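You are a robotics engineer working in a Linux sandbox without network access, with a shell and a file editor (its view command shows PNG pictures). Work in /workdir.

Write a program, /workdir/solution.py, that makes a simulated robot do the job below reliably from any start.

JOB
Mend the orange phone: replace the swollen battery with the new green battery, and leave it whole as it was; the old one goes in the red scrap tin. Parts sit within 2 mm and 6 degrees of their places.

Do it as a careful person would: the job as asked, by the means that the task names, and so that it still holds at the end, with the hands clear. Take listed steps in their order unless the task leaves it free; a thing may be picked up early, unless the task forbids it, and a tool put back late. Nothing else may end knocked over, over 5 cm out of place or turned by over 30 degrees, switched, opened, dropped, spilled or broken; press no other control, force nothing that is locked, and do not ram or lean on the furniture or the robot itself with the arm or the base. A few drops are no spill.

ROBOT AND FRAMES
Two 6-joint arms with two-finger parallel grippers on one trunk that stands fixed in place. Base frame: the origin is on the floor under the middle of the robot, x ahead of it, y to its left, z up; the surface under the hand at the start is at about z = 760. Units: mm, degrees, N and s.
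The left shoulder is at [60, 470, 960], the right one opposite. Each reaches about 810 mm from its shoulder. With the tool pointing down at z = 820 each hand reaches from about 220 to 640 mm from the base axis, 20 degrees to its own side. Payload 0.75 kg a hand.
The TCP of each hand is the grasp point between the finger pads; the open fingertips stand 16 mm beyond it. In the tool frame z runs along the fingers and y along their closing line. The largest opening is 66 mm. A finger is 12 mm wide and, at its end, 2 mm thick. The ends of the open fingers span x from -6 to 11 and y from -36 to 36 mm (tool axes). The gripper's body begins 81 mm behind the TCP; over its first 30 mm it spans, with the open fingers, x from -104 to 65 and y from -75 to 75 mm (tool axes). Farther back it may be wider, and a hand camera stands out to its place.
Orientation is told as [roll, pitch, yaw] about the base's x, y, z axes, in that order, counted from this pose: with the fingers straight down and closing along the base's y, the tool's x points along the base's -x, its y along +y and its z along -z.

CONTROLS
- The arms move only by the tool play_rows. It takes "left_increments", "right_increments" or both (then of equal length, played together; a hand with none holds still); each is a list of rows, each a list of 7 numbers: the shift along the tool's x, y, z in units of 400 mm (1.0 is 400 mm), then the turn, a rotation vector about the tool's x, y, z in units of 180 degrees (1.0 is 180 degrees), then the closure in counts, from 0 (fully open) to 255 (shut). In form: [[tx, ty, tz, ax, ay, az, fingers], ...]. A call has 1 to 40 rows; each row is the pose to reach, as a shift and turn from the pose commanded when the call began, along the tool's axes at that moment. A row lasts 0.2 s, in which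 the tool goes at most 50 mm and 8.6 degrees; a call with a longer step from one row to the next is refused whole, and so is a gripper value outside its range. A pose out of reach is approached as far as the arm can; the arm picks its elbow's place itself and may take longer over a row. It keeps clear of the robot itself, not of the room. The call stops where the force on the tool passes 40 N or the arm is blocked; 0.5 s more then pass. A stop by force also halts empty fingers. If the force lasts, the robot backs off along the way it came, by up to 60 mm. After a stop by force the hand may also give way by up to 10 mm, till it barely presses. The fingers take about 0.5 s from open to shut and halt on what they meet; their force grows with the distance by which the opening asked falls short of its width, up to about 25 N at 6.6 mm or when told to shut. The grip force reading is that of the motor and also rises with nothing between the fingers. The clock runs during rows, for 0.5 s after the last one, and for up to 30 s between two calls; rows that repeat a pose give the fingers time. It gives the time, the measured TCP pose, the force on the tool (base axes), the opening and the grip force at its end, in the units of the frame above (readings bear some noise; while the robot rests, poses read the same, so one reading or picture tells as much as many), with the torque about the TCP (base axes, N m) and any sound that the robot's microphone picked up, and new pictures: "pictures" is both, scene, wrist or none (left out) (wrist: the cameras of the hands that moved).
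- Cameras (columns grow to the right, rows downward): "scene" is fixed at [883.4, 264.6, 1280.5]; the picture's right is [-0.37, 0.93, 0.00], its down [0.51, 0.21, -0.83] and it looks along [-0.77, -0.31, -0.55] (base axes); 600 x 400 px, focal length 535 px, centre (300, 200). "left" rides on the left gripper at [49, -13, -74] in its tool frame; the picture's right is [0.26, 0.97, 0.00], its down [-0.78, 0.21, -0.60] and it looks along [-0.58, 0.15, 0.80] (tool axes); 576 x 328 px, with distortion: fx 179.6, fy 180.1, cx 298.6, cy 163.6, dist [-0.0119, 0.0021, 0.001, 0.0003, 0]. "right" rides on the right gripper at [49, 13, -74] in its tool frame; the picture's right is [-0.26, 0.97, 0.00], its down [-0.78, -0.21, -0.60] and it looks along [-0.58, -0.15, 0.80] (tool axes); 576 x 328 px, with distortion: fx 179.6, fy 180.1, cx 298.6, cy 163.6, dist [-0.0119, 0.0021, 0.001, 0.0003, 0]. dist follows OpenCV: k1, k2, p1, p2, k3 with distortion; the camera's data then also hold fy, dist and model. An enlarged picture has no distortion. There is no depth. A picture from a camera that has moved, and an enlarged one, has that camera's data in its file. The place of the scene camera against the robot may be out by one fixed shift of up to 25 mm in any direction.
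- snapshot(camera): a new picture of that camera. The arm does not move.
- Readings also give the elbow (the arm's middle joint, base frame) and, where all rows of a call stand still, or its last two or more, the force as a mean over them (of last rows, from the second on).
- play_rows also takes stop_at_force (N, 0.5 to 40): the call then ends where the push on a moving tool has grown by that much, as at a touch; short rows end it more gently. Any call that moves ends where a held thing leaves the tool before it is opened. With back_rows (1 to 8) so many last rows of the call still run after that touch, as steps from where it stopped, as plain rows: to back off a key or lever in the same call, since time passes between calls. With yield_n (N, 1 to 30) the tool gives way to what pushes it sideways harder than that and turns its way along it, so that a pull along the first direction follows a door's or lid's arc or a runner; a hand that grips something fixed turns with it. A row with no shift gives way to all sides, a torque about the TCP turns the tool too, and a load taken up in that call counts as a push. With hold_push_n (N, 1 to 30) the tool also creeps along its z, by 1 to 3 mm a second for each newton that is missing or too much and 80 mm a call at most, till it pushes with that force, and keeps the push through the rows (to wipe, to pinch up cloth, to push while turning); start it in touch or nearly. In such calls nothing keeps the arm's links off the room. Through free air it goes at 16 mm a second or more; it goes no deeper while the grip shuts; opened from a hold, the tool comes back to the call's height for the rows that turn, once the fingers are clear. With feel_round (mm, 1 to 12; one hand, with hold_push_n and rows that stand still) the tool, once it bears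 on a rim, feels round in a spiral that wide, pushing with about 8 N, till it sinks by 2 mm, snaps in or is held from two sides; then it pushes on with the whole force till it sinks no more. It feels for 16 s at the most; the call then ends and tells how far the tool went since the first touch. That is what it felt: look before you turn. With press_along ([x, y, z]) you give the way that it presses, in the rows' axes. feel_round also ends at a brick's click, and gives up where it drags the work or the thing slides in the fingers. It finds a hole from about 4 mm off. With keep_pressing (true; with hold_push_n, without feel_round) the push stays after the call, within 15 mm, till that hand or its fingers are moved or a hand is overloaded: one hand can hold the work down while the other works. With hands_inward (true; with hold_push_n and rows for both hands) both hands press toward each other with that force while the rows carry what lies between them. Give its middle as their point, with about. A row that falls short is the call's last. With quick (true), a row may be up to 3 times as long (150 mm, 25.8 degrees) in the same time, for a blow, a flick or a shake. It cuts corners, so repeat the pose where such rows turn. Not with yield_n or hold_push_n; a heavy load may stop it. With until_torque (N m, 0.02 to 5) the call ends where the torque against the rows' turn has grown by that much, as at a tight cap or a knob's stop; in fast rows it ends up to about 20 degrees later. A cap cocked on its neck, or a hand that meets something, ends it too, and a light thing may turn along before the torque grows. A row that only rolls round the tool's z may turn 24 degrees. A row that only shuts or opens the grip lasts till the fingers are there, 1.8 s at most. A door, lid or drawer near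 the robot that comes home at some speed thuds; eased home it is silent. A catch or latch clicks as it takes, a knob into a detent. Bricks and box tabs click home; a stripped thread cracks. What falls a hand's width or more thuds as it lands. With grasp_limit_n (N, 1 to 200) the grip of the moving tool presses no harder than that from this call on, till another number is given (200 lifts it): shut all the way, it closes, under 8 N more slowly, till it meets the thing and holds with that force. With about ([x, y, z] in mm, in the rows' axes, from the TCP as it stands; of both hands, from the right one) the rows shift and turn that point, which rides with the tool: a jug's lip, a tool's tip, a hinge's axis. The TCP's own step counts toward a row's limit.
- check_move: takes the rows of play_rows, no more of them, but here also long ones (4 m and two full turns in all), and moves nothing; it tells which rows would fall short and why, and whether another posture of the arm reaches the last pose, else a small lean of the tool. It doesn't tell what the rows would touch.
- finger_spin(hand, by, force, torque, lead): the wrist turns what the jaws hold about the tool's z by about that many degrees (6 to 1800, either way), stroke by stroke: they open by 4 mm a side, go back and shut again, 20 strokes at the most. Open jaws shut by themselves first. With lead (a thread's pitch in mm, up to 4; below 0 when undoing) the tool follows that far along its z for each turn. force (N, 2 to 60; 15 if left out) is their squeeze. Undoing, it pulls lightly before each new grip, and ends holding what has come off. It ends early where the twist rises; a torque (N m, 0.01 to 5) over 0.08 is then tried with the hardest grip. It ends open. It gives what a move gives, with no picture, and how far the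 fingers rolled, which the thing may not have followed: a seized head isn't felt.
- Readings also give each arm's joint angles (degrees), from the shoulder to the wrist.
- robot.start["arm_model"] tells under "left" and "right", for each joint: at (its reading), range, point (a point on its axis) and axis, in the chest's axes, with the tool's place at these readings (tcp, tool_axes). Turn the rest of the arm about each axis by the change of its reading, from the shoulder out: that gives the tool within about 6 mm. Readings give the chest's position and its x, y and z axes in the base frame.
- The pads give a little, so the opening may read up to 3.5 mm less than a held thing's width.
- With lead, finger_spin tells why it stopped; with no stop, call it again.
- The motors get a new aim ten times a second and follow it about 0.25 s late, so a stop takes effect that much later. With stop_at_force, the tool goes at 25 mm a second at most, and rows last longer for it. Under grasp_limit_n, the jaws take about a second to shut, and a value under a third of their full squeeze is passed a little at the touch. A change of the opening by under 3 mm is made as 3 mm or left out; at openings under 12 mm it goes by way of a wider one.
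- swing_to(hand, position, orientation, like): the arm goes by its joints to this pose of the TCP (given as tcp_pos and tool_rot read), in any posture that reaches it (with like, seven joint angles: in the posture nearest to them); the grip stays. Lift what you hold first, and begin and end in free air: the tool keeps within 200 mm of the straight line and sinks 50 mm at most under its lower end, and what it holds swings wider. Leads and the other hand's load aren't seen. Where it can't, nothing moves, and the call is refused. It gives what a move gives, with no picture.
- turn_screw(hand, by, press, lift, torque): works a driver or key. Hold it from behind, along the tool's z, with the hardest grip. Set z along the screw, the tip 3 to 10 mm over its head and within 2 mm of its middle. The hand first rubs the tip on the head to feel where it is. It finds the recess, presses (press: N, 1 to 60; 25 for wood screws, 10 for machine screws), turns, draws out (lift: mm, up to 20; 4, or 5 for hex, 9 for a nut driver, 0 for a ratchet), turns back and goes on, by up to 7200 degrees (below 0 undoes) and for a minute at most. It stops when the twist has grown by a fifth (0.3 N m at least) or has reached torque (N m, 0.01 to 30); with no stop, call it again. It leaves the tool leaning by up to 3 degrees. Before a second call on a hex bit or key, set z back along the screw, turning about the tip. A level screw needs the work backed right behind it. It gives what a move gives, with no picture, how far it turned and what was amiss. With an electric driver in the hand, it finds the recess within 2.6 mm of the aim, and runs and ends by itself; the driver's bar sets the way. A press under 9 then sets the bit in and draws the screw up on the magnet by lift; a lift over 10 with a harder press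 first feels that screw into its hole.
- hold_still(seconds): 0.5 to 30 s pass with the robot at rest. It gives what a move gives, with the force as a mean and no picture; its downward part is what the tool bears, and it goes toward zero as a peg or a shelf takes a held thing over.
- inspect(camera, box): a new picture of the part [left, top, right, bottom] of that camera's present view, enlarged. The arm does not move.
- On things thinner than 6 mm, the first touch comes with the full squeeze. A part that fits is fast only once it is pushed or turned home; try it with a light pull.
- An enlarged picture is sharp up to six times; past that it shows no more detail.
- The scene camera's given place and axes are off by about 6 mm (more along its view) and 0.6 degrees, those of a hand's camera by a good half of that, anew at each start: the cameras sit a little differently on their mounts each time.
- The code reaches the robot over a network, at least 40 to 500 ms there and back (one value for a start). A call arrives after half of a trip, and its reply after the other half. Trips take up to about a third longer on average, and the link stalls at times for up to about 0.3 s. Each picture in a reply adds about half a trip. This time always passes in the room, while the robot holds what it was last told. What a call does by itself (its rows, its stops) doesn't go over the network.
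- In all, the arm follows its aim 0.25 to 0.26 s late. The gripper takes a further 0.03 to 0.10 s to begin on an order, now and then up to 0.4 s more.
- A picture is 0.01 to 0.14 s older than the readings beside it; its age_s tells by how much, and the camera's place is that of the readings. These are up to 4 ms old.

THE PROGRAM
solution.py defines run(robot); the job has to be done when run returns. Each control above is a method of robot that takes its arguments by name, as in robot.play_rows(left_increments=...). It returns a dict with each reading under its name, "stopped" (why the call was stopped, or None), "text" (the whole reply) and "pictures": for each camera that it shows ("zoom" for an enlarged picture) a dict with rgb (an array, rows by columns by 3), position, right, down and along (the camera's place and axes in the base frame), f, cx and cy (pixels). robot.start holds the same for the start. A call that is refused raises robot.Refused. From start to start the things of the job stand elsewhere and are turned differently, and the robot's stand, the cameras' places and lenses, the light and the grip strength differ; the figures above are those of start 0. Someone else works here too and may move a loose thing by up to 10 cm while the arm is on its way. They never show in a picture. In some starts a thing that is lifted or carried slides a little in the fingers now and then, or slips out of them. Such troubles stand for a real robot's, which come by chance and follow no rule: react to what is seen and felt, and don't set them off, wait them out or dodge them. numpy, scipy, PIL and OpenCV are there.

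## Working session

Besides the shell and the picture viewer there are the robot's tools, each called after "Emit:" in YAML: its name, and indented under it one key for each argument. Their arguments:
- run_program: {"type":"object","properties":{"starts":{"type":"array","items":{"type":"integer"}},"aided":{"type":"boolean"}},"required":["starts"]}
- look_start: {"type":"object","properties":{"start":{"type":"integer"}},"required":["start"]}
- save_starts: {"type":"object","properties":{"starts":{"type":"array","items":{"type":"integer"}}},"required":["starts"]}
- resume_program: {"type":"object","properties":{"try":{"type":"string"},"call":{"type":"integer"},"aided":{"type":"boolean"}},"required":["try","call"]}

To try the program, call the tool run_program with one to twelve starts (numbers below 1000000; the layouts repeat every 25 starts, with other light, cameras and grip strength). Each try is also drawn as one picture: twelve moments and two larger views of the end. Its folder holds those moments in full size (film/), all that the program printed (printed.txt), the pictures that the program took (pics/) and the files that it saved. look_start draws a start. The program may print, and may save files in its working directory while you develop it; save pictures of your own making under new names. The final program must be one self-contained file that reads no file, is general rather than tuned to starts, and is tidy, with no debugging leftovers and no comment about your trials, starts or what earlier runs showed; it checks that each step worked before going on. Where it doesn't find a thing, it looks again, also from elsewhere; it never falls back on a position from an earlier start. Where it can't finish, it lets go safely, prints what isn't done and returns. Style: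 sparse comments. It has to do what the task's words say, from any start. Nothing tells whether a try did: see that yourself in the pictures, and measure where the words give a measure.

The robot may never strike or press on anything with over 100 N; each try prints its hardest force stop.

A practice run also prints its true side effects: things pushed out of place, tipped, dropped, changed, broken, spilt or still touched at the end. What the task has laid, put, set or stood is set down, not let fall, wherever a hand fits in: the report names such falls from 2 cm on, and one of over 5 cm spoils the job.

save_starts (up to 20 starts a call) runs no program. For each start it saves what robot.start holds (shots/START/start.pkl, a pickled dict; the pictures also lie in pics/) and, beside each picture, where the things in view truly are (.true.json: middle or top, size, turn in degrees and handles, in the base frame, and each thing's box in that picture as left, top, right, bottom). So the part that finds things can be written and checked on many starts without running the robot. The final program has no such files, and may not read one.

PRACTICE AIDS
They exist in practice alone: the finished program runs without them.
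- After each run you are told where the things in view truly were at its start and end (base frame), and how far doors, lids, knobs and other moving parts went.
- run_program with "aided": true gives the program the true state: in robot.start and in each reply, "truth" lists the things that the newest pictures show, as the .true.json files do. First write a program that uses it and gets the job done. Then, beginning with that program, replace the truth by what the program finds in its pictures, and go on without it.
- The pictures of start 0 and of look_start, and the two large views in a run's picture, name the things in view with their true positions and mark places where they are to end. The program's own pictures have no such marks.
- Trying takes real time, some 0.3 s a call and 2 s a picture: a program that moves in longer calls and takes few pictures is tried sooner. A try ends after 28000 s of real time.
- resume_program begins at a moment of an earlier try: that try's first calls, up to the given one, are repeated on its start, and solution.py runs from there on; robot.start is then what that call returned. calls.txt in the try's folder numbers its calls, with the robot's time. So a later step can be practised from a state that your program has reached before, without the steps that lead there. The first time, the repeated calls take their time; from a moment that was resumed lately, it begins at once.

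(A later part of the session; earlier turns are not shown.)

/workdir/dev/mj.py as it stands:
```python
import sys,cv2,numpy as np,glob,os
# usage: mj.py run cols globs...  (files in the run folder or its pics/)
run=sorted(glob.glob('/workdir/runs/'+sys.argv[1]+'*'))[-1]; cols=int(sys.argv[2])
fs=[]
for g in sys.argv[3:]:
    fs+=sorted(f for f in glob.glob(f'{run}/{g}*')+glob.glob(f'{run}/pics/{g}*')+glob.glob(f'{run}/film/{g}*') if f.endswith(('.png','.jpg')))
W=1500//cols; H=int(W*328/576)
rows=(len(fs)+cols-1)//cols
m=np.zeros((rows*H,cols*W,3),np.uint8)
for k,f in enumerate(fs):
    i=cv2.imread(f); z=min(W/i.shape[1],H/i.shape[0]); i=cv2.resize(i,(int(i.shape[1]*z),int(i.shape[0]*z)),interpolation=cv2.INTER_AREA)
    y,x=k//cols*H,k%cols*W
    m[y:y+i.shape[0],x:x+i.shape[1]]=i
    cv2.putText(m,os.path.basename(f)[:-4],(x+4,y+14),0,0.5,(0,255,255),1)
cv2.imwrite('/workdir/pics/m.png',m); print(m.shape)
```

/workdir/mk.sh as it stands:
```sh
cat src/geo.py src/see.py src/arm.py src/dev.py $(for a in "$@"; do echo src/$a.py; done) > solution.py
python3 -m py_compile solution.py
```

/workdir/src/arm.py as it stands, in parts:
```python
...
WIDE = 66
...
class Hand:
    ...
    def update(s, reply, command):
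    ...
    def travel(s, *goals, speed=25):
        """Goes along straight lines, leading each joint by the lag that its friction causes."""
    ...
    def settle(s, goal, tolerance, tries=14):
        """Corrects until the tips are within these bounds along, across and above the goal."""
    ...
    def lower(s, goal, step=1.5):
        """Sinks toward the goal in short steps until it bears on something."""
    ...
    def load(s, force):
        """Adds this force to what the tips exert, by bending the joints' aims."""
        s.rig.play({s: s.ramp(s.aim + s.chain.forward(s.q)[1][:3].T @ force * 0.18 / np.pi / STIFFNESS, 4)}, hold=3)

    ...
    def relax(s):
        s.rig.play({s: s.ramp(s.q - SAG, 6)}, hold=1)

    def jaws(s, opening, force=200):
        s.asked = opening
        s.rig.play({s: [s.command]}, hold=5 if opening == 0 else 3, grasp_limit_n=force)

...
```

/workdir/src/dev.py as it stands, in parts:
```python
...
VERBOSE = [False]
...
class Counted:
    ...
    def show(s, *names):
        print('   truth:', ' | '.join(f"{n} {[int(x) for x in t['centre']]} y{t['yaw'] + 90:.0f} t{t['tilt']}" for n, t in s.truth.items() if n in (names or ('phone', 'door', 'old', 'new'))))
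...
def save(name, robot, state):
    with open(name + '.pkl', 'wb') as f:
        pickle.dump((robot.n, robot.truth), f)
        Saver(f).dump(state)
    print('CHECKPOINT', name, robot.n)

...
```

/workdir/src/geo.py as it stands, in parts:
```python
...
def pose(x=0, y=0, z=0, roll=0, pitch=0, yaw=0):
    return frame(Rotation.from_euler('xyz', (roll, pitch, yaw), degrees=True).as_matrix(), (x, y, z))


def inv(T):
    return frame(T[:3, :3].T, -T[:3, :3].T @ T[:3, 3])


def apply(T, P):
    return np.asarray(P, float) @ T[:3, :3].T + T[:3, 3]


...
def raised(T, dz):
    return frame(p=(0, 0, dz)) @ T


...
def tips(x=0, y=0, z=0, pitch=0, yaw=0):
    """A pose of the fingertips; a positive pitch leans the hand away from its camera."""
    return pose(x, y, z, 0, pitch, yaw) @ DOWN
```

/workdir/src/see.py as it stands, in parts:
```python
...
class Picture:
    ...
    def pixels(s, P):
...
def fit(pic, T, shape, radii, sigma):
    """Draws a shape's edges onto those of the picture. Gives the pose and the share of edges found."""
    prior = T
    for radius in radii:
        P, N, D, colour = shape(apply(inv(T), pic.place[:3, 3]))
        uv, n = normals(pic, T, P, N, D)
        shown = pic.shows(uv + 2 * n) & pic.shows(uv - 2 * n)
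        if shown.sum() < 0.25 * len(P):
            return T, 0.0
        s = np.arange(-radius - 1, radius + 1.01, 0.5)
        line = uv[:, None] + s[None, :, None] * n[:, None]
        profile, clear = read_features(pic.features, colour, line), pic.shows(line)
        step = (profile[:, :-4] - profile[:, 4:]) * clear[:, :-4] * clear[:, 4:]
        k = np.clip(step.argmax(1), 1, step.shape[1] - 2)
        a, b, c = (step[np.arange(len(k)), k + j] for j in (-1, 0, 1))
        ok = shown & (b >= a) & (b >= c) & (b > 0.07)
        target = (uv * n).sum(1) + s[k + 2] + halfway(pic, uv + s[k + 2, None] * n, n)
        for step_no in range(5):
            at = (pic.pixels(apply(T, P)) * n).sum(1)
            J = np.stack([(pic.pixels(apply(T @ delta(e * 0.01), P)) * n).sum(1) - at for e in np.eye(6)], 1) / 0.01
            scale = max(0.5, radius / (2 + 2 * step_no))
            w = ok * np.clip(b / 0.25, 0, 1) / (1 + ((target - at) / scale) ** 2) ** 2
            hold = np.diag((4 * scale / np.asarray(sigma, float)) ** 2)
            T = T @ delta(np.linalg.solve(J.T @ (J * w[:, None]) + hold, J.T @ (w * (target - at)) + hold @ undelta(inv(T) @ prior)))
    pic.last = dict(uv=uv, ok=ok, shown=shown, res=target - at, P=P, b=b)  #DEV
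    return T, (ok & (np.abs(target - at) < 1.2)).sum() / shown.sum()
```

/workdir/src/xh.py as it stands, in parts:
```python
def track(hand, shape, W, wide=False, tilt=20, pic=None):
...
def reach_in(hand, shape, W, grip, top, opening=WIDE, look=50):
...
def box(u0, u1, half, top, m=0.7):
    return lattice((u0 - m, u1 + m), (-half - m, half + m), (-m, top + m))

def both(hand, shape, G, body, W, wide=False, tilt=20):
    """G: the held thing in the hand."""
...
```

View /workdir/pics/m.png

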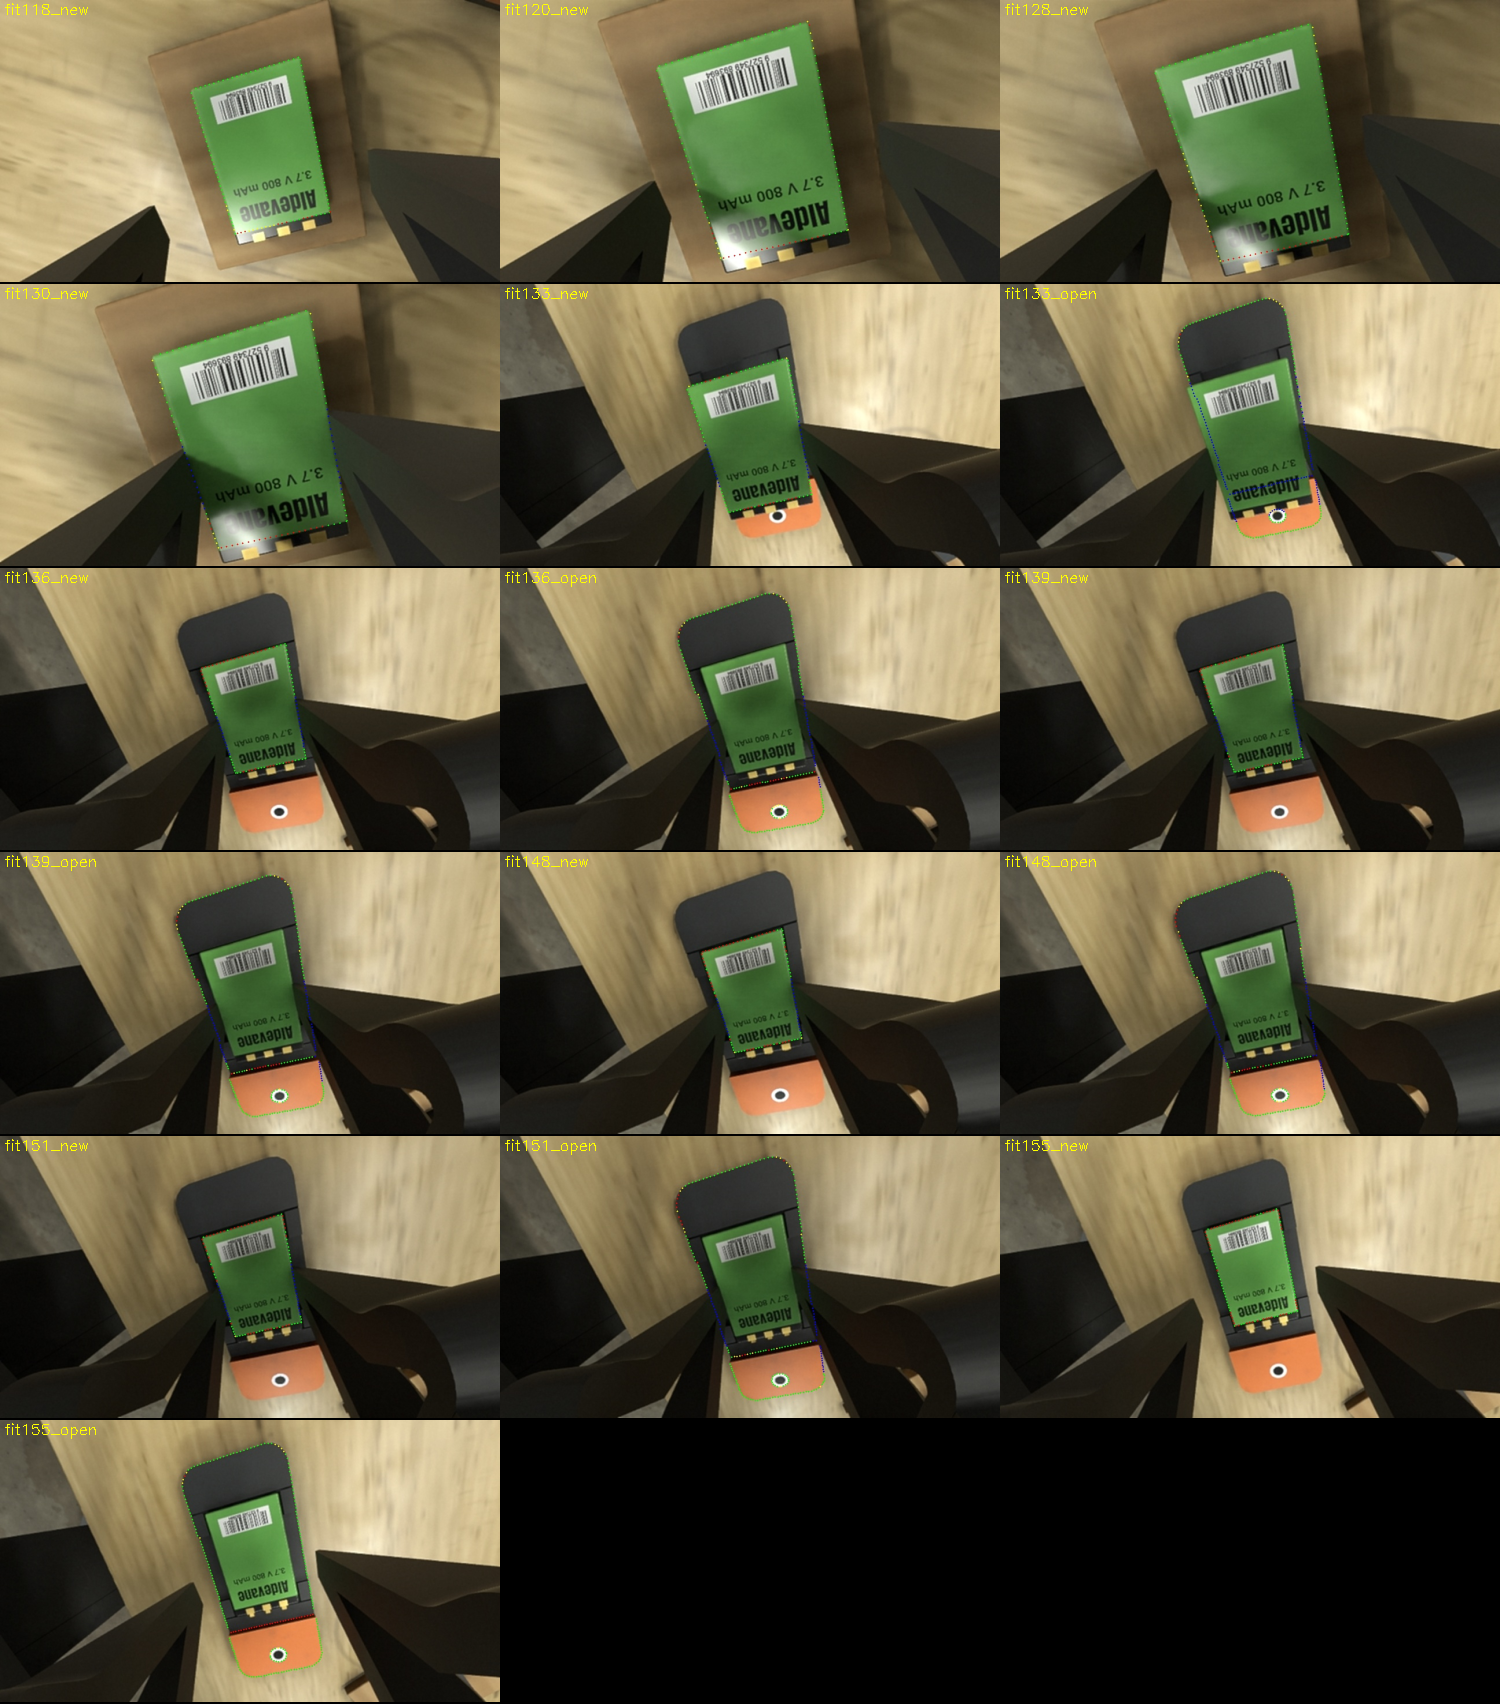

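```bash
cd /workdir && python3 - <<'E'
import cv2,numpy as np
a=cv2.imread('runs/025_start0/fit139_new.jpg');b=cv2.imread('runs/025_start0/fit155_new.jpg');print(a.shape)
h,w=a.shape[:2]
a=a[int(h*.2):int(h*.8),int(w*.33):int(w*.67)];b=b[int(h*.2):int(h*.8),int(w*.33):int(w*.67)]
cv2.imwrite('pics/m.png',cv2.resize(np.hstack([a,b]),None,fx=2.4,fy=2.4,interpolation=cv2.INTER_CUBIC))
E
cat > src/x4.py <<'E'

def run(robot):
    robot, (rig, W, WR, D) = load(robot, '025', 'newin'); L, R = rig.hands
    R.travel(tips(380, -260, 900))
    grip = tips(-26, 0, 2.2, 10, 180)
    L.travel(raised(D @ grip, 70))
    D = reach_in(L, 'door', D, grip, 5, 62, 45)
    L.jaws(0)
    D = track(L, 'door', D, tilt=0.5)
    G = inv(L.T) @ D
    body = box(-56, 25.8, 24, 5)
    L.travel(raised(L.T, 25), speed=10)
    seat = pose(0, 0, 9)
    L.travel(raised(W @ pose(-30) @ seat @ inv(G), 30), speed=15)
    G, W = both(L, 'door', G, body, W, True)
    L.travel(raised(W @ pose(-3) @ seat @ inv(G), 14), speed=10)
    L.settle(raised(W @ pose(-2) @ seat @ inv(G), 9), (1.5, 1.5, 2))
    G, W = both(L, 'door', G, body, W, tilt=1)
    L.settle(raised(W @ pose(-0.8) @ seat @ inv(G), 6.5), (0.5, 0.5, 1))
    G, W = both(L, 'door', G, body, W, tilt=1); robot.show()
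    save('doorover', robot, (rig, W, WR, D, G))
    VERBOSE[0] = True
    rig.heard = ''
    L.lower(raised(W @ pose(-0.5) @ seat @ inv(G), -3), 1.2)
    G, W = both(L, 'door', G, body, W, tilt=1); robot.show()
    for k in range(7):
        if 'snap' in rig.heard: break
        L.load(np.array([0, 0, -3.0]))
    G, W = both(L, 'door', G, body, W, tilt=1); robot.show()
    VERBOSE[0] = False
    L.relax(); L.jaws(62); L.travel(raised(L.T, 40))
    track(L, 'shut', W); robot.show()
    save('doorin', robot, (rig, W, WR, D))
E
sh mk.sh xh x4
```

```text
(489, 864, 3)
```

View /workdir/pics/m.png

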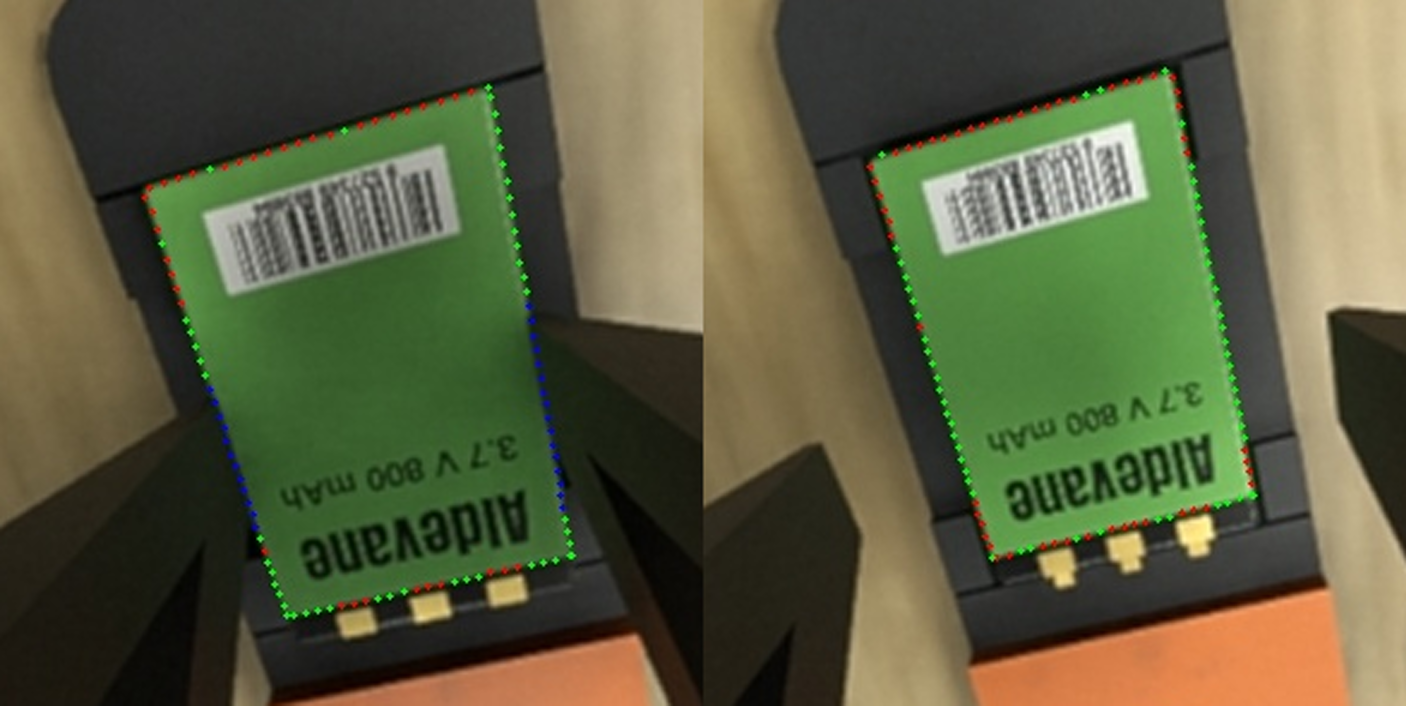

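Emit:
resume_program:
  try: "025_start0"
  call: 155
  aided: true

```text
start 0: the program ran to its end; ended at 267 s after 41 calls; force stops 0; side effects: none; picture: runs/026_start0/film.png
truly, at the start (base frame, mm): orange phone middle [422.0, 54.0, 767.0], turned -109.0 degrees; new green battery middle [419.0, -75.0, 779.0], turned -59.0 degrees; orange battery door middle [408.0, 59.0, 772.0], turned -109.0 degrees; red scrap tin top [437.0, 191.0, 764.0], turned -97.0 degrees; battery rest middle [419.0, -75.0, 768.0], turned -59.0 degrees; red scrap tin middle [437.0, 191.0, 771.0], turned -97.0 degrees; star screwdriver middle [612.0, -102.0, 765.0], turned 1.0 degrees; flat screwdriver middle [612.0, -74.0, 765.0], turned 4.0 degrees; cross-head screwdriver middle [612.0, -130.0, 765.0], turned -2.0 degrees
truly, at the end (base frame, mm): orange phone middle [336.0, 17.0, 767.0], turned 178.0 degrees; new green battery middle [336.0, 27.0, 769.0], turned 178.0 degrees; orange battery door middle [318.0, 48.0, 771.0], turned -179.0 degrees; swollen battery middle [440.0, 193.0, 767.0], turned 178.0 degrees; red scrap tin top [437.0, 190.0, 764.0], turned -97.0 degrees; battery rest middle [419.0, -75.0, 768.0], turned -59.0 degrees; red scrap tin middle [437.0, 190.0, 771.0], turned -97.0 degrees; cleaning brush middle [620.0, -195.0, 768.0], turned 0.0 degrees; cross-head screwdriver middle [612.0, -130.0, 765.0], turned -2.0 degrees; star screwdriver middle [612.0, -102.0, 765.0], turned 1.0 degrees; small steel dish middle [650.0, -275.0, 774.0], turned -90.0 degrees; flat screwdriver middle [612.0, -74.0, 765.0], turned 4.0 degrees; plastic pry tool middle [610.0, -35.0, 762.0], turned 2.0 degrees; scrap tray middle [610.0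, 210.0, 775.0], turned -87.0 degrees; black test lead middle [660.0, -382.0, 765.0]; red test lead plug middle [595.0, -506.0, 797.0], turned -90.0 degrees
  16.1 -0.1  0.3  0.1]
   left settled 4 [-0.4 -0.1 -0. ] [-0.2  0.1 -0.1] F [ 0.5 -0.9 -1.4]
   #178 left open tip in thing [ -27.8    0.4   16.8    0.4   10.1 -179.9] share 0.0
   held door tip in it [ -27.2    0.1    1.3    0.5    9.7 -179.8] 0.96 in phone [-0.6  0.3 15.6  0.1 -0.4 -0. ]
   truth: phone [332, 16, 767] y-88 t0 | new [331, 26, 769] y-88 t0 | door [317, 47, 779] y-89 t1 | old [440, 193, 767] y268 t0
CHECKPOINT doorover 178
#179 t243.1 left at [316.5  58.5 775.5] lag [-0.5  0.4  1.6] F [-1.9  2.5  0.3] open 48.9 
#180 t244.1 left at [316.5  58.4 772.5] lag [-0.9 -1.2  1.9] F [-1.8  2.6  0.5] open 48.9 
#181 t245.1 left at [317.  58. 772.] lag [ 1.2 -4.7  7. ] F [-0.3 -0.4  3.5] open 48.9 
#182 t246.2 left at [316.9  58.2 772.1] lag [ 1.4 -5.   8.1] F [0.2 0.2 3.9] open 48.9 
#183 t247.2 left at [317.2  57.8 770.4] lag [ 2.2 -6.2  8.4] F [-0.1 -0.1  7.5] open 48.9 
   left lowered 5 [ 0.7 -0.9  4.4 -0.2 -0.1  0.1] F [-0.1 -0.1  7.5]
   #184 left open tip in thing [ -26.8    0.9   11.7    0.4    9.9 -179.7] share 0.0
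   held door tip in it [ -27.2    0.1    1.2    0.4    7.9 -179.9] 0.92 in phone [ 0.4  0.9 11.4 -0.  -2.   0.2]
   truth: phone [332, 16, 767] y-88 t0 | new [332, 26, 769] y-88 t0 | door [317, 46, 774] y-89 t1 | old [440, 193, 767] y268 t0
#185 t249.4 left at [317.4  57.6 770. ] lag [ 3.9 -8.7 11.7] F [-0.8  0.6 10.9] open 48.9 
#186 t251.2 left at [317.4  57.6 769.7] lag [  5.4 -11.1  15. ] F [ 0.9 -1.4 12.4] open 48.9 
#187 t253.0 left at [317.3  57.9 769.4] lag [  6.8 -13.3  18.3] F [ 0.5 -0.8 12.9] open 48.9 
#188 t254.9 left at [317.6  58.4 767.5] lag [  8.5 -15.2  20. ] F [ 1.6 -2.5 14.3] open 48.9 
#189 t256.7 left at [317.6  58.5 767.4] lag [ 10.1 -17.5  23.4] F [ 2.  -3.1 16.9] open 48.9 
#190 t258.5 left at [317.7  58.6 767.1] lag [ 11.7 -19.9  26.6] F [ 1.2 -2.9 23.2] open 49.0 
#191 t260.3 left at [317.5  58.8 767.1] lag [ 13.2 -22.2  30.1] F [ 1.9 -4.1 23.1] open 49.0 
   #192 left open tip in thing [-27.6   1.1   8.3   0.1   9.8 179.7] share 0.0
   held door tip in it [ -27.7   -0.1    0.     3.     0.2 -179.6] 0.95 in phone [-0.3  0.8 12.9  3.  -9.6 -0.7]
   truth: phone [332, 16, 767] y-88 t0 | new [332, 26, 769] y-88 t0 | door [317, 46, 774] y-89 t9 | old [440, 193, 767] y268 t0
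   #196 left shut tip in thing [ -20.6    8.    52.3   11.9    4.1 -178.5] share 0.76
   truth: phone [336, 17, 767] y268 t0 | new [336, 27, 769] y268 t0 | door [318, 48, 771] y-89 t13 | old [440, 193, 767] y268 t0
CHECKPOINT doorin 196
```

```bash
cd /workdir && head -22 runs/026_start0/printed.txt; python3 dev/mj.py 026 3 fit16 fit17
```

```text
   #159 left door tip in thing [ -24.9    0.6   48.5   -0.2   10.3 -179.6] share 0.99
   left settled 1 [-0.1  0.4  0. ] [-0.1  0.2 -0.3] F [ 1.1 -0.8  1.5]
   #162 left door tip in thing [-27.    1.5  11.4   0.2  10.2 180. ] share 0.98
   left settled 2 [ 0.8  0.5 -0.7] [0.1 0.1 0.3] F [-0.5  1.9  3.6]
   #165 left door tip in thing [ -27.3   -0.7    1.4    0.2    9.8 -179.7] share 0.99
   #167 left door tip in thing [ -27.1    0.     1.3   -0.    10.  -179.8] share 0.99
   #170 left open tip in thing [ -40.3   16.8   37.9   -0.1   10.  -179.7] share 0.0
   held door tip in it [ -27.2    0.     1.3    0.1   10.1 -179.8] 0.96 in phone [-13.1  16.9  36.6   0.2   0.1   0.2]
   left settled 1 [ 1.   1.3 -1.8] [0.5 0.3 0.1] F [-0.2 -1.1  2.1]
   #173 left open tip in thing [ -30.6   -1.    17.5    0.4    9.6 -179.7] share 0.0
   held door tip in it [ -27.1    0.1    1.3    0.3    9.9 -179.8] 0.96 in phone [-3.5 -1.  16.1 -0.1  0.3  0.1]
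   left settled 4 [-0.4 -0.1 -0. ] [-0.2  0.1 -0.1] F [ 0.5 -0.9 -1.4]
   #178 left open tip in thing [ -27.8    0.4   16.8    0.4   10.1 -179.9] share 0.0
   held door tip in it [ -27.2    0.1    1.3    0.5    9.7 -179.8] 0.96 in phone [-0.6  0.3 15.6  0.1 -0.4 -0. ]
   truth: phone [332, 16, 767] y-88 t0 | new [331, 26, 769] y-88 t0 | door [317, 47, 779] y-89 t1 | old [440, 193, 767] y268 t0
CHECKPOINT doorover 178
#179 t243.1 left at [316.5  58.5 775.5] lag [-0.5  0.4  1.6] F [-1.9  2.5  0.3] open 48.9 
#180 t244.1 left at [316.5  58.4 772.5] lag [-0.9 -1.2  1.9] F [-1.8  2.6  0.5] open 48.9 
#181 t245.1 left at [317.  58. 772.] lag [ 1.2 -4.7  7. ] F [-0.3 -0.4  3.5] open 48.9 
#182 t246.2 left at [316.9  58.2 772.1] lag [ 1.4 -5.   8.1] F [0.2 0.2 3.9] open 48.9 
#183 t247.2 left at [317.2  57.8 770.4] lag [ 2.2 -6.2  8.4] F [-0.1 -0.1  7.5] open 48.9 
   left lowered 5 [ 0.7 -0.9  4.4 -0.2 -0.1  0.1] F [-0.1 -0.1  7.5]
(852, 1500, 3)
```

View /workdir/pics/m.png

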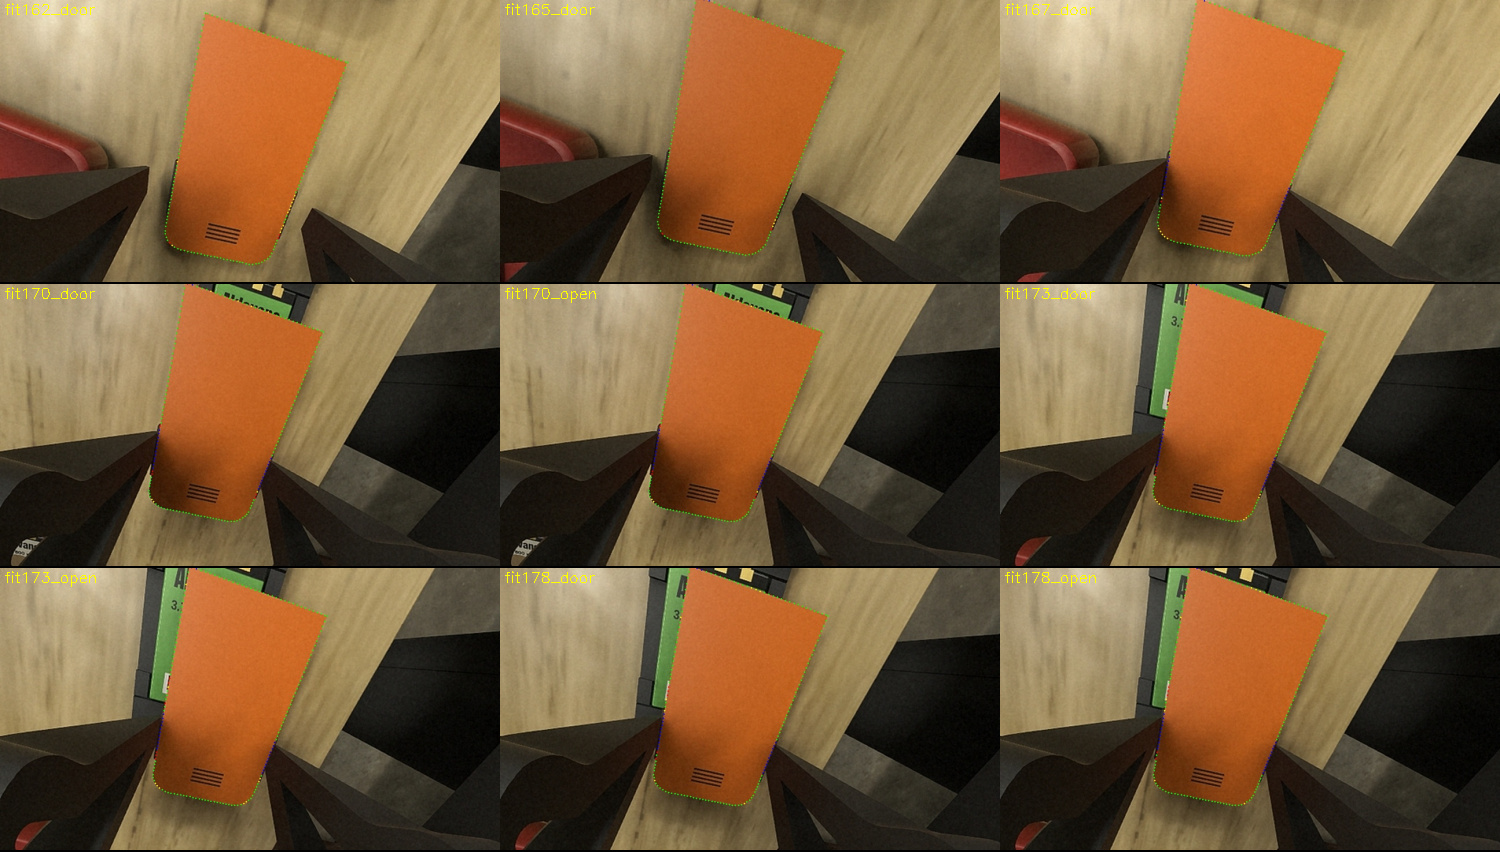

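```bash
cd /workdir && sed -i 's/grip = tips(-26, 0, 2.2, 10, 180)/grip = tips(2, 0, 2.2, 12, 180)/; s/raised(W @ pose(-30) @ seat @ inv(G), 30)/raised(W @ pose(-12) @ seat @ inv(G), 25)/' src/x4.py && sed -i 's/if shown.sum() < 0.25 \* len(P):/if shown.sum() < 30:/' src/see.py && sh mk.sh xh x4
```

```text
(no output)
```

Emit:
resume_program:
  try: "025_start0"
  call: 155
  aided: true

```text
start 0: the program ran to its end; ended at 271 s after 44 calls; force stops 0; side effects: none; picture: runs/027_start0/film.png
truly, at the start (base frame, mm): orange phone middle [422.0, 54.0, 767.0], turned -109.0 degrees; new green battery middle [419.0, -75.0, 779.0], turned -59.0 degrees; orange battery door middle [408.0, 59.0, 772.0], turned -109.0 degrees; red scrap tin top [437.0, 191.0, 764.0], turned -97.0 degrees; battery rest middle [419.0, -75.0, 768.0], turned -59.0 degrees; red scrap tin middle [437.0, 191.0, 771.0], turned -97.0 degrees; star screwdriver middle [612.0, -102.0, 765.0], turned 1.0 degrees; flat screwdriver middle [612.0, -74.0, 765.0], turned 4.0 degrees; cross-head screwdriver middle [612.0, -130.0, 765.0], turned -2.0 degrees
truly, at the end (base frame, mm): orange phone middle [331.0, 17.0, 767.0], turned -178.0 degrees; orange battery door middle [331.0, 32.0, 773.0], turned -178.0 degrees; swollen battery middle [440.0, 193.0, 767.0], turned 178.0 degrees; red scrap tin top [437.0, 190.0, 764.0], turned -97.0 degrees; battery rest middle [419.0, -75.0, 768.0], turned -59.0 degrees; red scrap tin middle [437.0, 190.0, 771.0], turned -97.0 degrees; cleaning brush middle [620.0, -195.0, 768.0], turned 0.0 degrees; flat screwdriver middle [612.0, -74.0, 765.0], turned 4.0 degrees; cross-head screwdriver middle [612.0, -130.0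, 765.0], turned -2.0 degrees; plastic pry tool middle [610.0, -35.0, 762.0], turned 2.0 degrees; star screwdriver middle [612.0, -102.0, 765.0], turned 1.0 degrees; small steel dish middle [650.0, -275.0, 774.0], turned -90.0 degrees; black test lead middle [660.0, -382.0, 765.0]; scrap tray middle [610.0, 210.0, 775.0], turned -87.0 degrees; scrap circuit board middle [610.0, 211.0, 765.0], turned -87.0 degrees; red test lead plug middle [595.0, -506.0, 797.0], turned -90.0 degrees
-3.8]
   #180 left open tip in thing [   2.2   -0.    17.5    0.4   12.2 -179.8] share 1.0
   held door tip in it [  3.3   0.    2.6   0.2  12.1 179.9] 0.78 in phone [-1.  -0.1 14.9 -0.1 -0.1  0.2]
   truth: phone [332, 16, 767] y-88 t0 | new [331, 26, 769] y-88 t0 | door [331, 32, 778] y-88 t1 | old [440, 193, 767] y268 t0
CHECKPOINT doorover 180
#181 t245.9 left at [332.4  12.7 775.3] lag [-0.2  3.2 -1.9] F [ 0.1  2.2 -0.3] open 47.1 
#182 t246.9 left at [332.5  12.3 774.8] lag [1.4 1.1 2. ] F [-1.6  3.6  0.8] open 47.1 
#183 t248.0 left at [332.3  12.5 774. ] lag [ 2.  -2.2  4.8] F [-1.3  1.   2.2] open 47.1 
#184 t249.0 left at [332.3  12.6 774. ] lag [ 2.2 -2.6  5.8] F [-1.5  0.9  2.4] open 47.1 
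#185 t250.0 left at [332.6  11.9 773.9] lag [ 3.  -4.   6.6] F [0.2 0.  3.9] open 47.1 
#186 t251.0 left at [332.5  11.9 773.8] lag [ 3.6 -5.   7.4] F [-1.2  1.9  5. ] open 47.1 
   left lowered 6 [ 1.2 -1.6  7.6 -0.3 -0.2  0.2] F [-1.2  1.9  5. ]
   #187 left open tip in thing [   4.     0.9   16.1    0.1   12.3 -179.9] share 1.0
   held door tip in it [   2.8   -0.     2.4    0.4   12.2 -180. ] 0.66 in phone [ 1.3  0.9 13.7  0.3 -0.2  0.1]
   truth: phone [332, 16, 767] y-88 t0 | new [331, 26, 769] y-88 t0 | door [332, 30, 777] y-88 t0 | old [440, 193, 767] y268 t0
#188 t253.3 left at [332.1  12.3 772.7] lag [ 4.6 -7.2 10.8] F [ 0.4 -0.5  5.9] open 47.2 
#189 t255.1 left at [331.6  14.1 769.5] lag [ 5.6 -8.  12. ] F [-0.3 -0.1  7.7] open 47.1 
#190 t256.9 left at [331.4  14.1 768.9] lag [  6.9 -10.6  15.8] F [ 1.4 -2.5 11.7] open 47.1 
#191 t258.7 left at [331.4  14.2 768.9] lag [  8.4 -13.1  20. ] F [ 2.  -2.6 15.6] open 47.1 
#192 t260.5 left at [331.2  14.3 768.9] lag [  9.9 -15.7  24.3] F [ 1.7 -1.7 15.9] open 47.1 
#193 t262.4 left at [331.1  14.5 768.8] lag [ 11.3 -18.2  28.5] F [ 2.  -2.6 18.9] open 47.1 
#194 t264.2 left at [331.   14.7 768.5] lag [ 12.8 -20.7  32.3] F [ 1.8 -1.9 21.6] open 47.1 
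   #195 left open tip in thing [   2.5   -0.2   11.1    0.3   12.  -179.7] share 0.98
   held door tip in it [   2.5   -0.1    1.8    0.6   13.4 -179.7] 0.92 in phone [-0.  -0.2  9.4  0.3  1.4  0.1]
   truth: phone [331, 17, 767] y-88 t0 | new [331, 27, 769] y-88 t0 | door [331, 33, 772] y-88 t1 | old [440, 193, 767] y268 t0
   #199 left shut tip in thing [   3.8    0.1   51.5   -0.1   12.6 -179.7] share 0.99
   truth: phone [331, 17, 767] y-88 t0 | new [331, 27, 769] y-88 t0 | door [331, 32, 773] y-88 t0 | old [440, 193, 767] y268 t0
CHECKPOINT doorin 199
```

```bash
cd /workdir && cat > src/x5.py <<'E'

def run(robot):
    robot, (rig, W, WR, D) = load(robot, '027', 'doorin'); L, R = rig.hands
    W = track(L, 'shut', W)
    L.jaws(0, 5)
    P = W @ tips(-20, 0, 15, 5, 180)
    L.travel(raised(P, 10)); L.settle(raised(P, 5), (2, 2, 2))
    VERBOSE[0] = True
    rig.heard = ''
    L.lower(raised(P, -5))
    for k in range(9):
        if 'snap' in rig.heard: break
        L.load(np.array([0, 0, -2.5]))
    VERBOSE[0] = False
    L.relax(); L.travel(raised(L.T, 40)); L.jaws(WIDE)
    track(L, 'shut', W); robot.show()
E
sh mk.sh xh x5
```

```text
(no output)
```

Emit:
resume_program:
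  try: "027_start0"
  call: 199
  aided: true

```text
start 0: the program crashed; ended at 302 s after 18 calls; force stops 1, the hardest at 43 N; side effects: rp cover is still touched; picture: runs/028_start0/film.png
truly, at the start (base frame, mm): orange phone middle [422.0, 54.0, 767.0], turned -109.0 degrees; new green battery middle [419.0, -75.0, 779.0], turned -59.0 degrees; orange battery door middle [408.0, 59.0, 772.0], turned -109.0 degrees; red scrap tin top [437.0, 191.0, 764.0], turned -97.0 degrees; battery rest middle [419.0, -75.0, 768.0], turned -59.0 degrees; red scrap tin middle [437.0, 191.0, 771.0], turned -97.0 degrees; star screwdriver middle [612.0, -102.0, 765.0], turned 1.0 degrees; flat screwdriver middle [612.0, -74.0, 765.0], turned 4.0 degrees; cross-head screwdriver middle [612.0, -130.0, 765.0], turned -2.0 degrees
truly, at the end (base frame, mm): orange phone middle [331.0, 17.0, 767.0], turned -179.0 degrees; orange battery door middle [331.0, 32.0, 772.0], turned -178.0 degrees; swollen battery middle [440.0, 193.0, 767.0], turned 178.0 degrees; red scrap tin top [437.0, 190.0, 764.0], turned -97.0 degrees; battery rest middle [419.0, -75.0, 768.0], turned -59.0 degrees; red scrap tin middle [437.0, 190.0, 771.0], turned -97.0 degrees; cleaning brush middle [620.0, -195.0, 768.0], turned 0.0 degrees; flat screwdriver middle [612.0, -74.0, 765.0], turned 4.0 degrees; plastic pry tool middle [610.0, -35.0, 762.0], turned 2.0 degrees; cross-head screwdriver middle [612.0, -130.0, 765.0], turned -2.0 degrees; star screwdriver middle [612.0, -102.0, 765.0], turned 1.0 degrees; small steel dish middle [650.0, -275.0, 774.0], turned -90.0 degrees; scrap tray middle [610.0, 210.0, 775.0], turned -87.0 degrees; scrap circuit board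 middle [610.0, 211.0, 765.0], turned -87.0 degrees; black test lead middle [660.0, -382.0, 765.0]; red test lead plug middle [595.0, -506.0, 797.0], turned -90.0 degrees
   #200 left shut tip in thing [   5.2    0.6   51.7    0.6   11.6 -179.2] share 0.98
   left settled 2 [ 1.4  0.1 -0.8] [0.5 0.1 0.3] F [-0.7  1.9 -0.7]
#205 t282.1 left at [333.8  38.6 775.9] lag [-0.1 -1.8  2.7] F [-1.1  1.6  0.2] open 0.0 
#206 t283.1 left at [333.5  38.3 772. ] lag [ 0.4 -3.4  3.7] F [-1.9  3.1  1.6] open 0.0 
#207 t284.1 left at [334.7  37.1 772.1] lag [ 2.2 -5.5  8.6] F [0.3 0.6 4.5] open 0.0 
#208 t285.1 left at [334.8  37.1 771.9] lag [ 3.3 -7.1 10.5] F [ 0.4 -1.  12.1] open 0.0 
   left lowered 4 [ 1.2 -1.7  3.6 -0.4 -0.2 -0.2] F [ 0.4 -1.  12.1]
#209 t286.9 left at [334.9  37.1 771.9] lag [ 4.6 -9.1 13.8] F [ 0.  -0.7 14.5] open 0.0 
#210 t288.7 left at [334.9  37.  771.9] lag [  5.8 -11.1  17.2] F [ 0.5  0.3 16. ] open 0.0 
#211 t290.5 left at [334.9  37.1 771.9] lag [  7.1 -13.   20.5] F [ 1.2 -1.9 18.1] open 0.0 
#212 t292.4 left at [334.8  37.1 771.9] lag [  8.3 -15.   23.8] F [ 0.3 -0.6 21.4] open 0.0 
#213 t294.2 left at [334.8  37.2 771.9] lag [  9.6 -17.   27. ] F [ 0.   0.  22.4] open 0.0 
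#214 t296.0 left at [334.8  37.2 771.9] lag [ 10.9 -19.1  30.3] F [-0.4  0.9 24.1] open 0.0 
#215 t297.8 left at [334.9  37.3 771.9] lag [ 12.3 -21.   33.5] F [-0.8  0.2 27.2] open 0.0 
#216 t299.6 left at [335.   37.3 771.9] lag [ 13.7 -23.1  36.7] F [ 0.5 -1.4 31.1] open 0.0 
#217 t301.4 left at [334.7  37.  772.1] lag [0. 0. 0.] F [ 0.7 -1.8 38.3] open 0.0 ['stopped in row 5 (left hand): the force on the tool passed its limit at 43 N (the readings are from after the stop); the commanded pose is now the measured one']
Traceback (most recent call last):
  File "solution.py", line 628, in run
    L.load(np.array([0, 0, -2.5]))
    ~~~~~~^^^^^^^^^^^^^^^^^^^^^^^^
  File "solution.py", line 432, in load
    s.rig.play({s: s.ramp(s.aim + s.chain.forward(s.q)[1][:3].T @ force * 0.18 / np.pi / STIFFNESS, 4)}, hold=3)
    ~~~~~~~~~~^^^^^^^^^^^^^^^^^^^^^^^^^^^^^^^^^^^^^^^^^^^^^^^^^^^^^^^^^^^^^^^^^^^^^^^^^^^^^^^^^^^^^^^^^^^^^^^^^^
  File "solution.py", line 332, in play
    raise Trouble(reply['stopped'] or 'a pose was out of reach')
<run_path>.Trouble: stopped in row 5 (left hand): the force on the tool passed its limit at 43 N (the readings are from after the stop); the commanded pose is now the measured one
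```

```bash
cd /workdir && tail -30 runs/028_start0/calls.txt | cut -c1-200; grep -l snap runs/*/printed.txt; grep -h -B3 -A2 "snap" runs/02[0-2]*/printed.txt runs/01*/printed.txt | cut -c1-220 | head -60; ls runs/028_start0/pics runs/027_start0/pics | tail -20; python3 dev/mj.py 028 2 fit
```

```text
188 253.3 s play_rows
189 255.1 s play_rows
190 256.9 s play_rows
191 258.7 s play_rows
192 260.5 s play_rows
193 262.4 s play_rows
194 264.2 s play_rows
195 264.5 s inspect
196 267.3 s play_rows
197 269.1 s play_rows
198 270.8 s play_rows
199 271.1 s inspect
200 271.6 s inspect
201 277.3 s play_rows
202 278.9 s play_rows
203 280.0 s play_rows
204 281.0 s play_rows
205 282.1 s play_rows
206 283.1 s play_rows
207 284.1 s play_rows
208 285.1 s play_rows
209 286.9 s play_rows
210 288.7 s play_rows
211 290.5 s play_rows
212 292.4 s play_rows
213 294.2 s play_rows
214 296.0 s play_rows
215 297.8 s play_rows
216 299.6 s play_rows
217 301.4 s play_rows
runs/018_start0/printed.txt
runs/025_start0/printed.txt
t76.0 left at [331.27  39.25 770.36] lag [ -4.67  14.16 -13.87   2.41   1.03  -0.22] F [-4.49  8.9  -3.15] M [0.18, 0.04, -0.12] open 48.8  
t76.0 right at [332.06  -0.55 762.15] lag [22.25 24.34 37.23  4.48 -2.86 -1.51] F [ 2.18  2.06 23.72] M [0.26, -0.15, -0.06] open 47.7  
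   truth: oraphon [332, 15, 767] y-180 t0 | newbatt [419, -75, 779] y-59 t0 | oradoor [332, 30, 772] y180 t1
t77.4 left at [331.35  39.12 770.27] lag [ -6.05  16.36 -18.33   2.85   1.35  -0.37] F [ -5.4    8.85 -10.97] M [0.13, -0.28, 0.02] open 48.8  ['heard: snap']
t77.4 right at [332.18  -0.55 762.25] lag [22.37 24.34 37.33  4.48 -2.86 -1.61] F [ 1.88  1.01 29.46] M [0.28, -0.19, -0.05] open 47.7  ['heard: snap']
   truth: oraphon [332, 15, 767] y-180 t0 | newbatt [419, -75, 779] y-59 t0 | oradoor [332, 30, 772] y180 t1
t78.8 left at [331.28  39.15 770.26] lag [ -7.55  18.68 -22.75   3.48   1.55  -0.4 ] F [-4.14  8.15 -8.84] M [0.07, 0.15, -0.17] open 48.8  
204_zoom.json
204_zoom.png
208_zoom.json
208_zoom.png
211_zoom.json
211_zoom.png
217_zoom.json
217_zoom.png
225_zoom.json
225_zoom.png
234_zoom.json
234_zoom.png
238_zoom.json
238_zoom.png

runs/028_start0/pics:
239_zoom.json
239_zoom.png
240_zoom.json
240_zoom.png
(427, 1500, 3)
```

View /workdir/runs/028_start0/film.png

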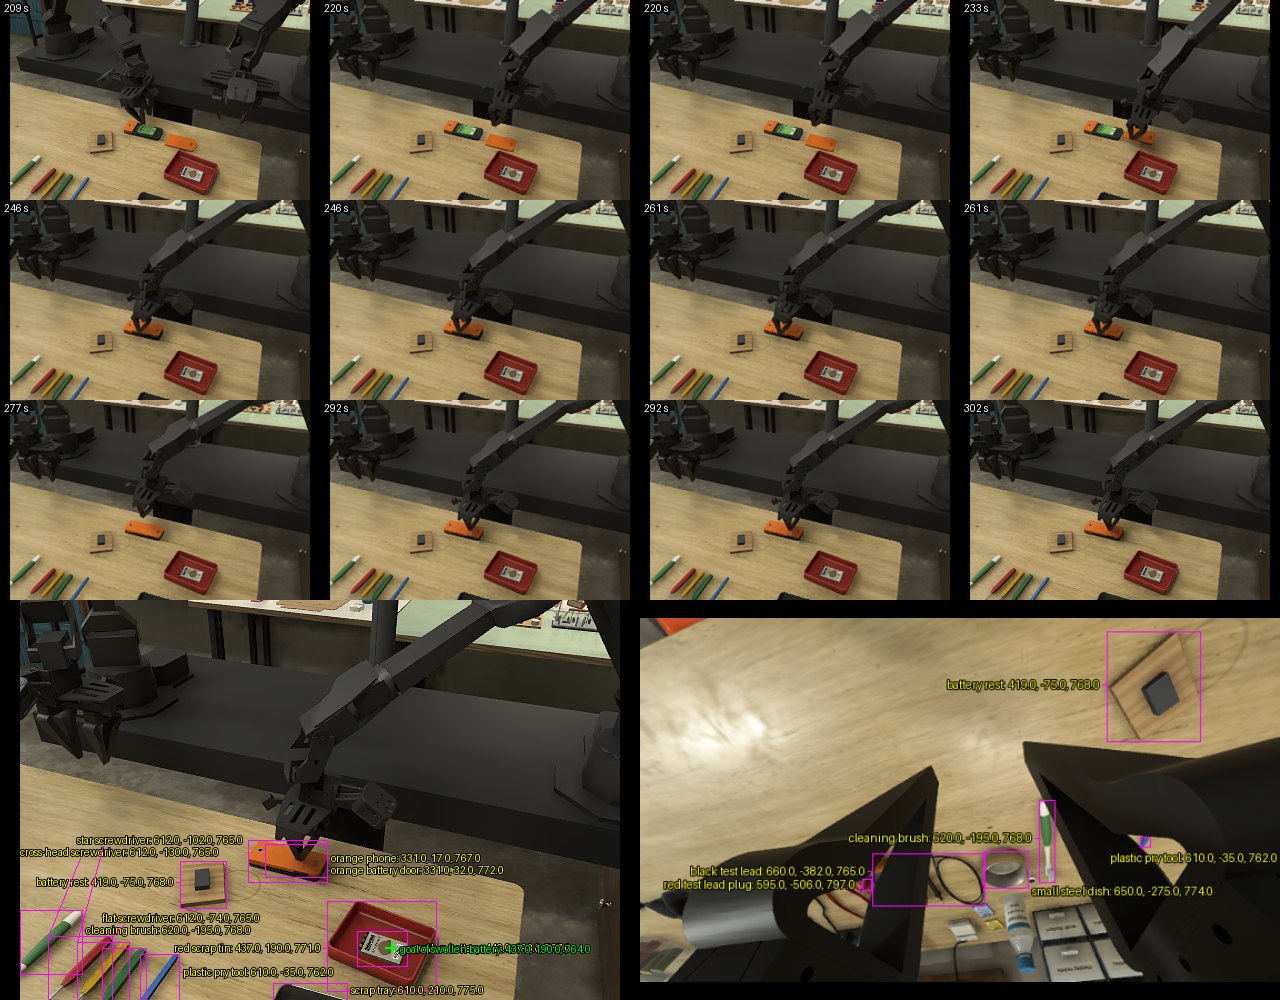

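```bash
cd /workdir && cat > src/x5.py <<'E'

def run(robot):
    robot, (rig, W, WR, D) = load(robot, '027', 'doorin'); L, R = rig.hands
    print(robot.truth['door']); print(robot.truth['phone'])
    L.asked = 0
    for h in rig.hands: h.update(robot.start, None)
    print(robot.start['text'])
    L.travel(raised(L.T, 40), speed=5); L.jaws(WIDE)
    L.travel(W @ tips(0, 0, 40, 12, 180))
    r = robot.snapshot(camera='left'); print(r['text'][:600])
    track(L, 'shut', W); robot.show()
    print(robot.truth['door']); print(robot.truth['phone'])
    uv = L.view.pixels(apply(W, [[26, 0, 14]]))[0]
    robot.inspect(camera='left', box=[int(uv[0] - 70), int(max(uv[1] - 40, 0)), int(uv[0] + 70), int(max(uv[1] - 40, 0) + 80)])
    robot.inspect(camera='scene', box=[220, 230, 340, 310])
E
sh mk.sh xh x5
```

```text
(no output)
```

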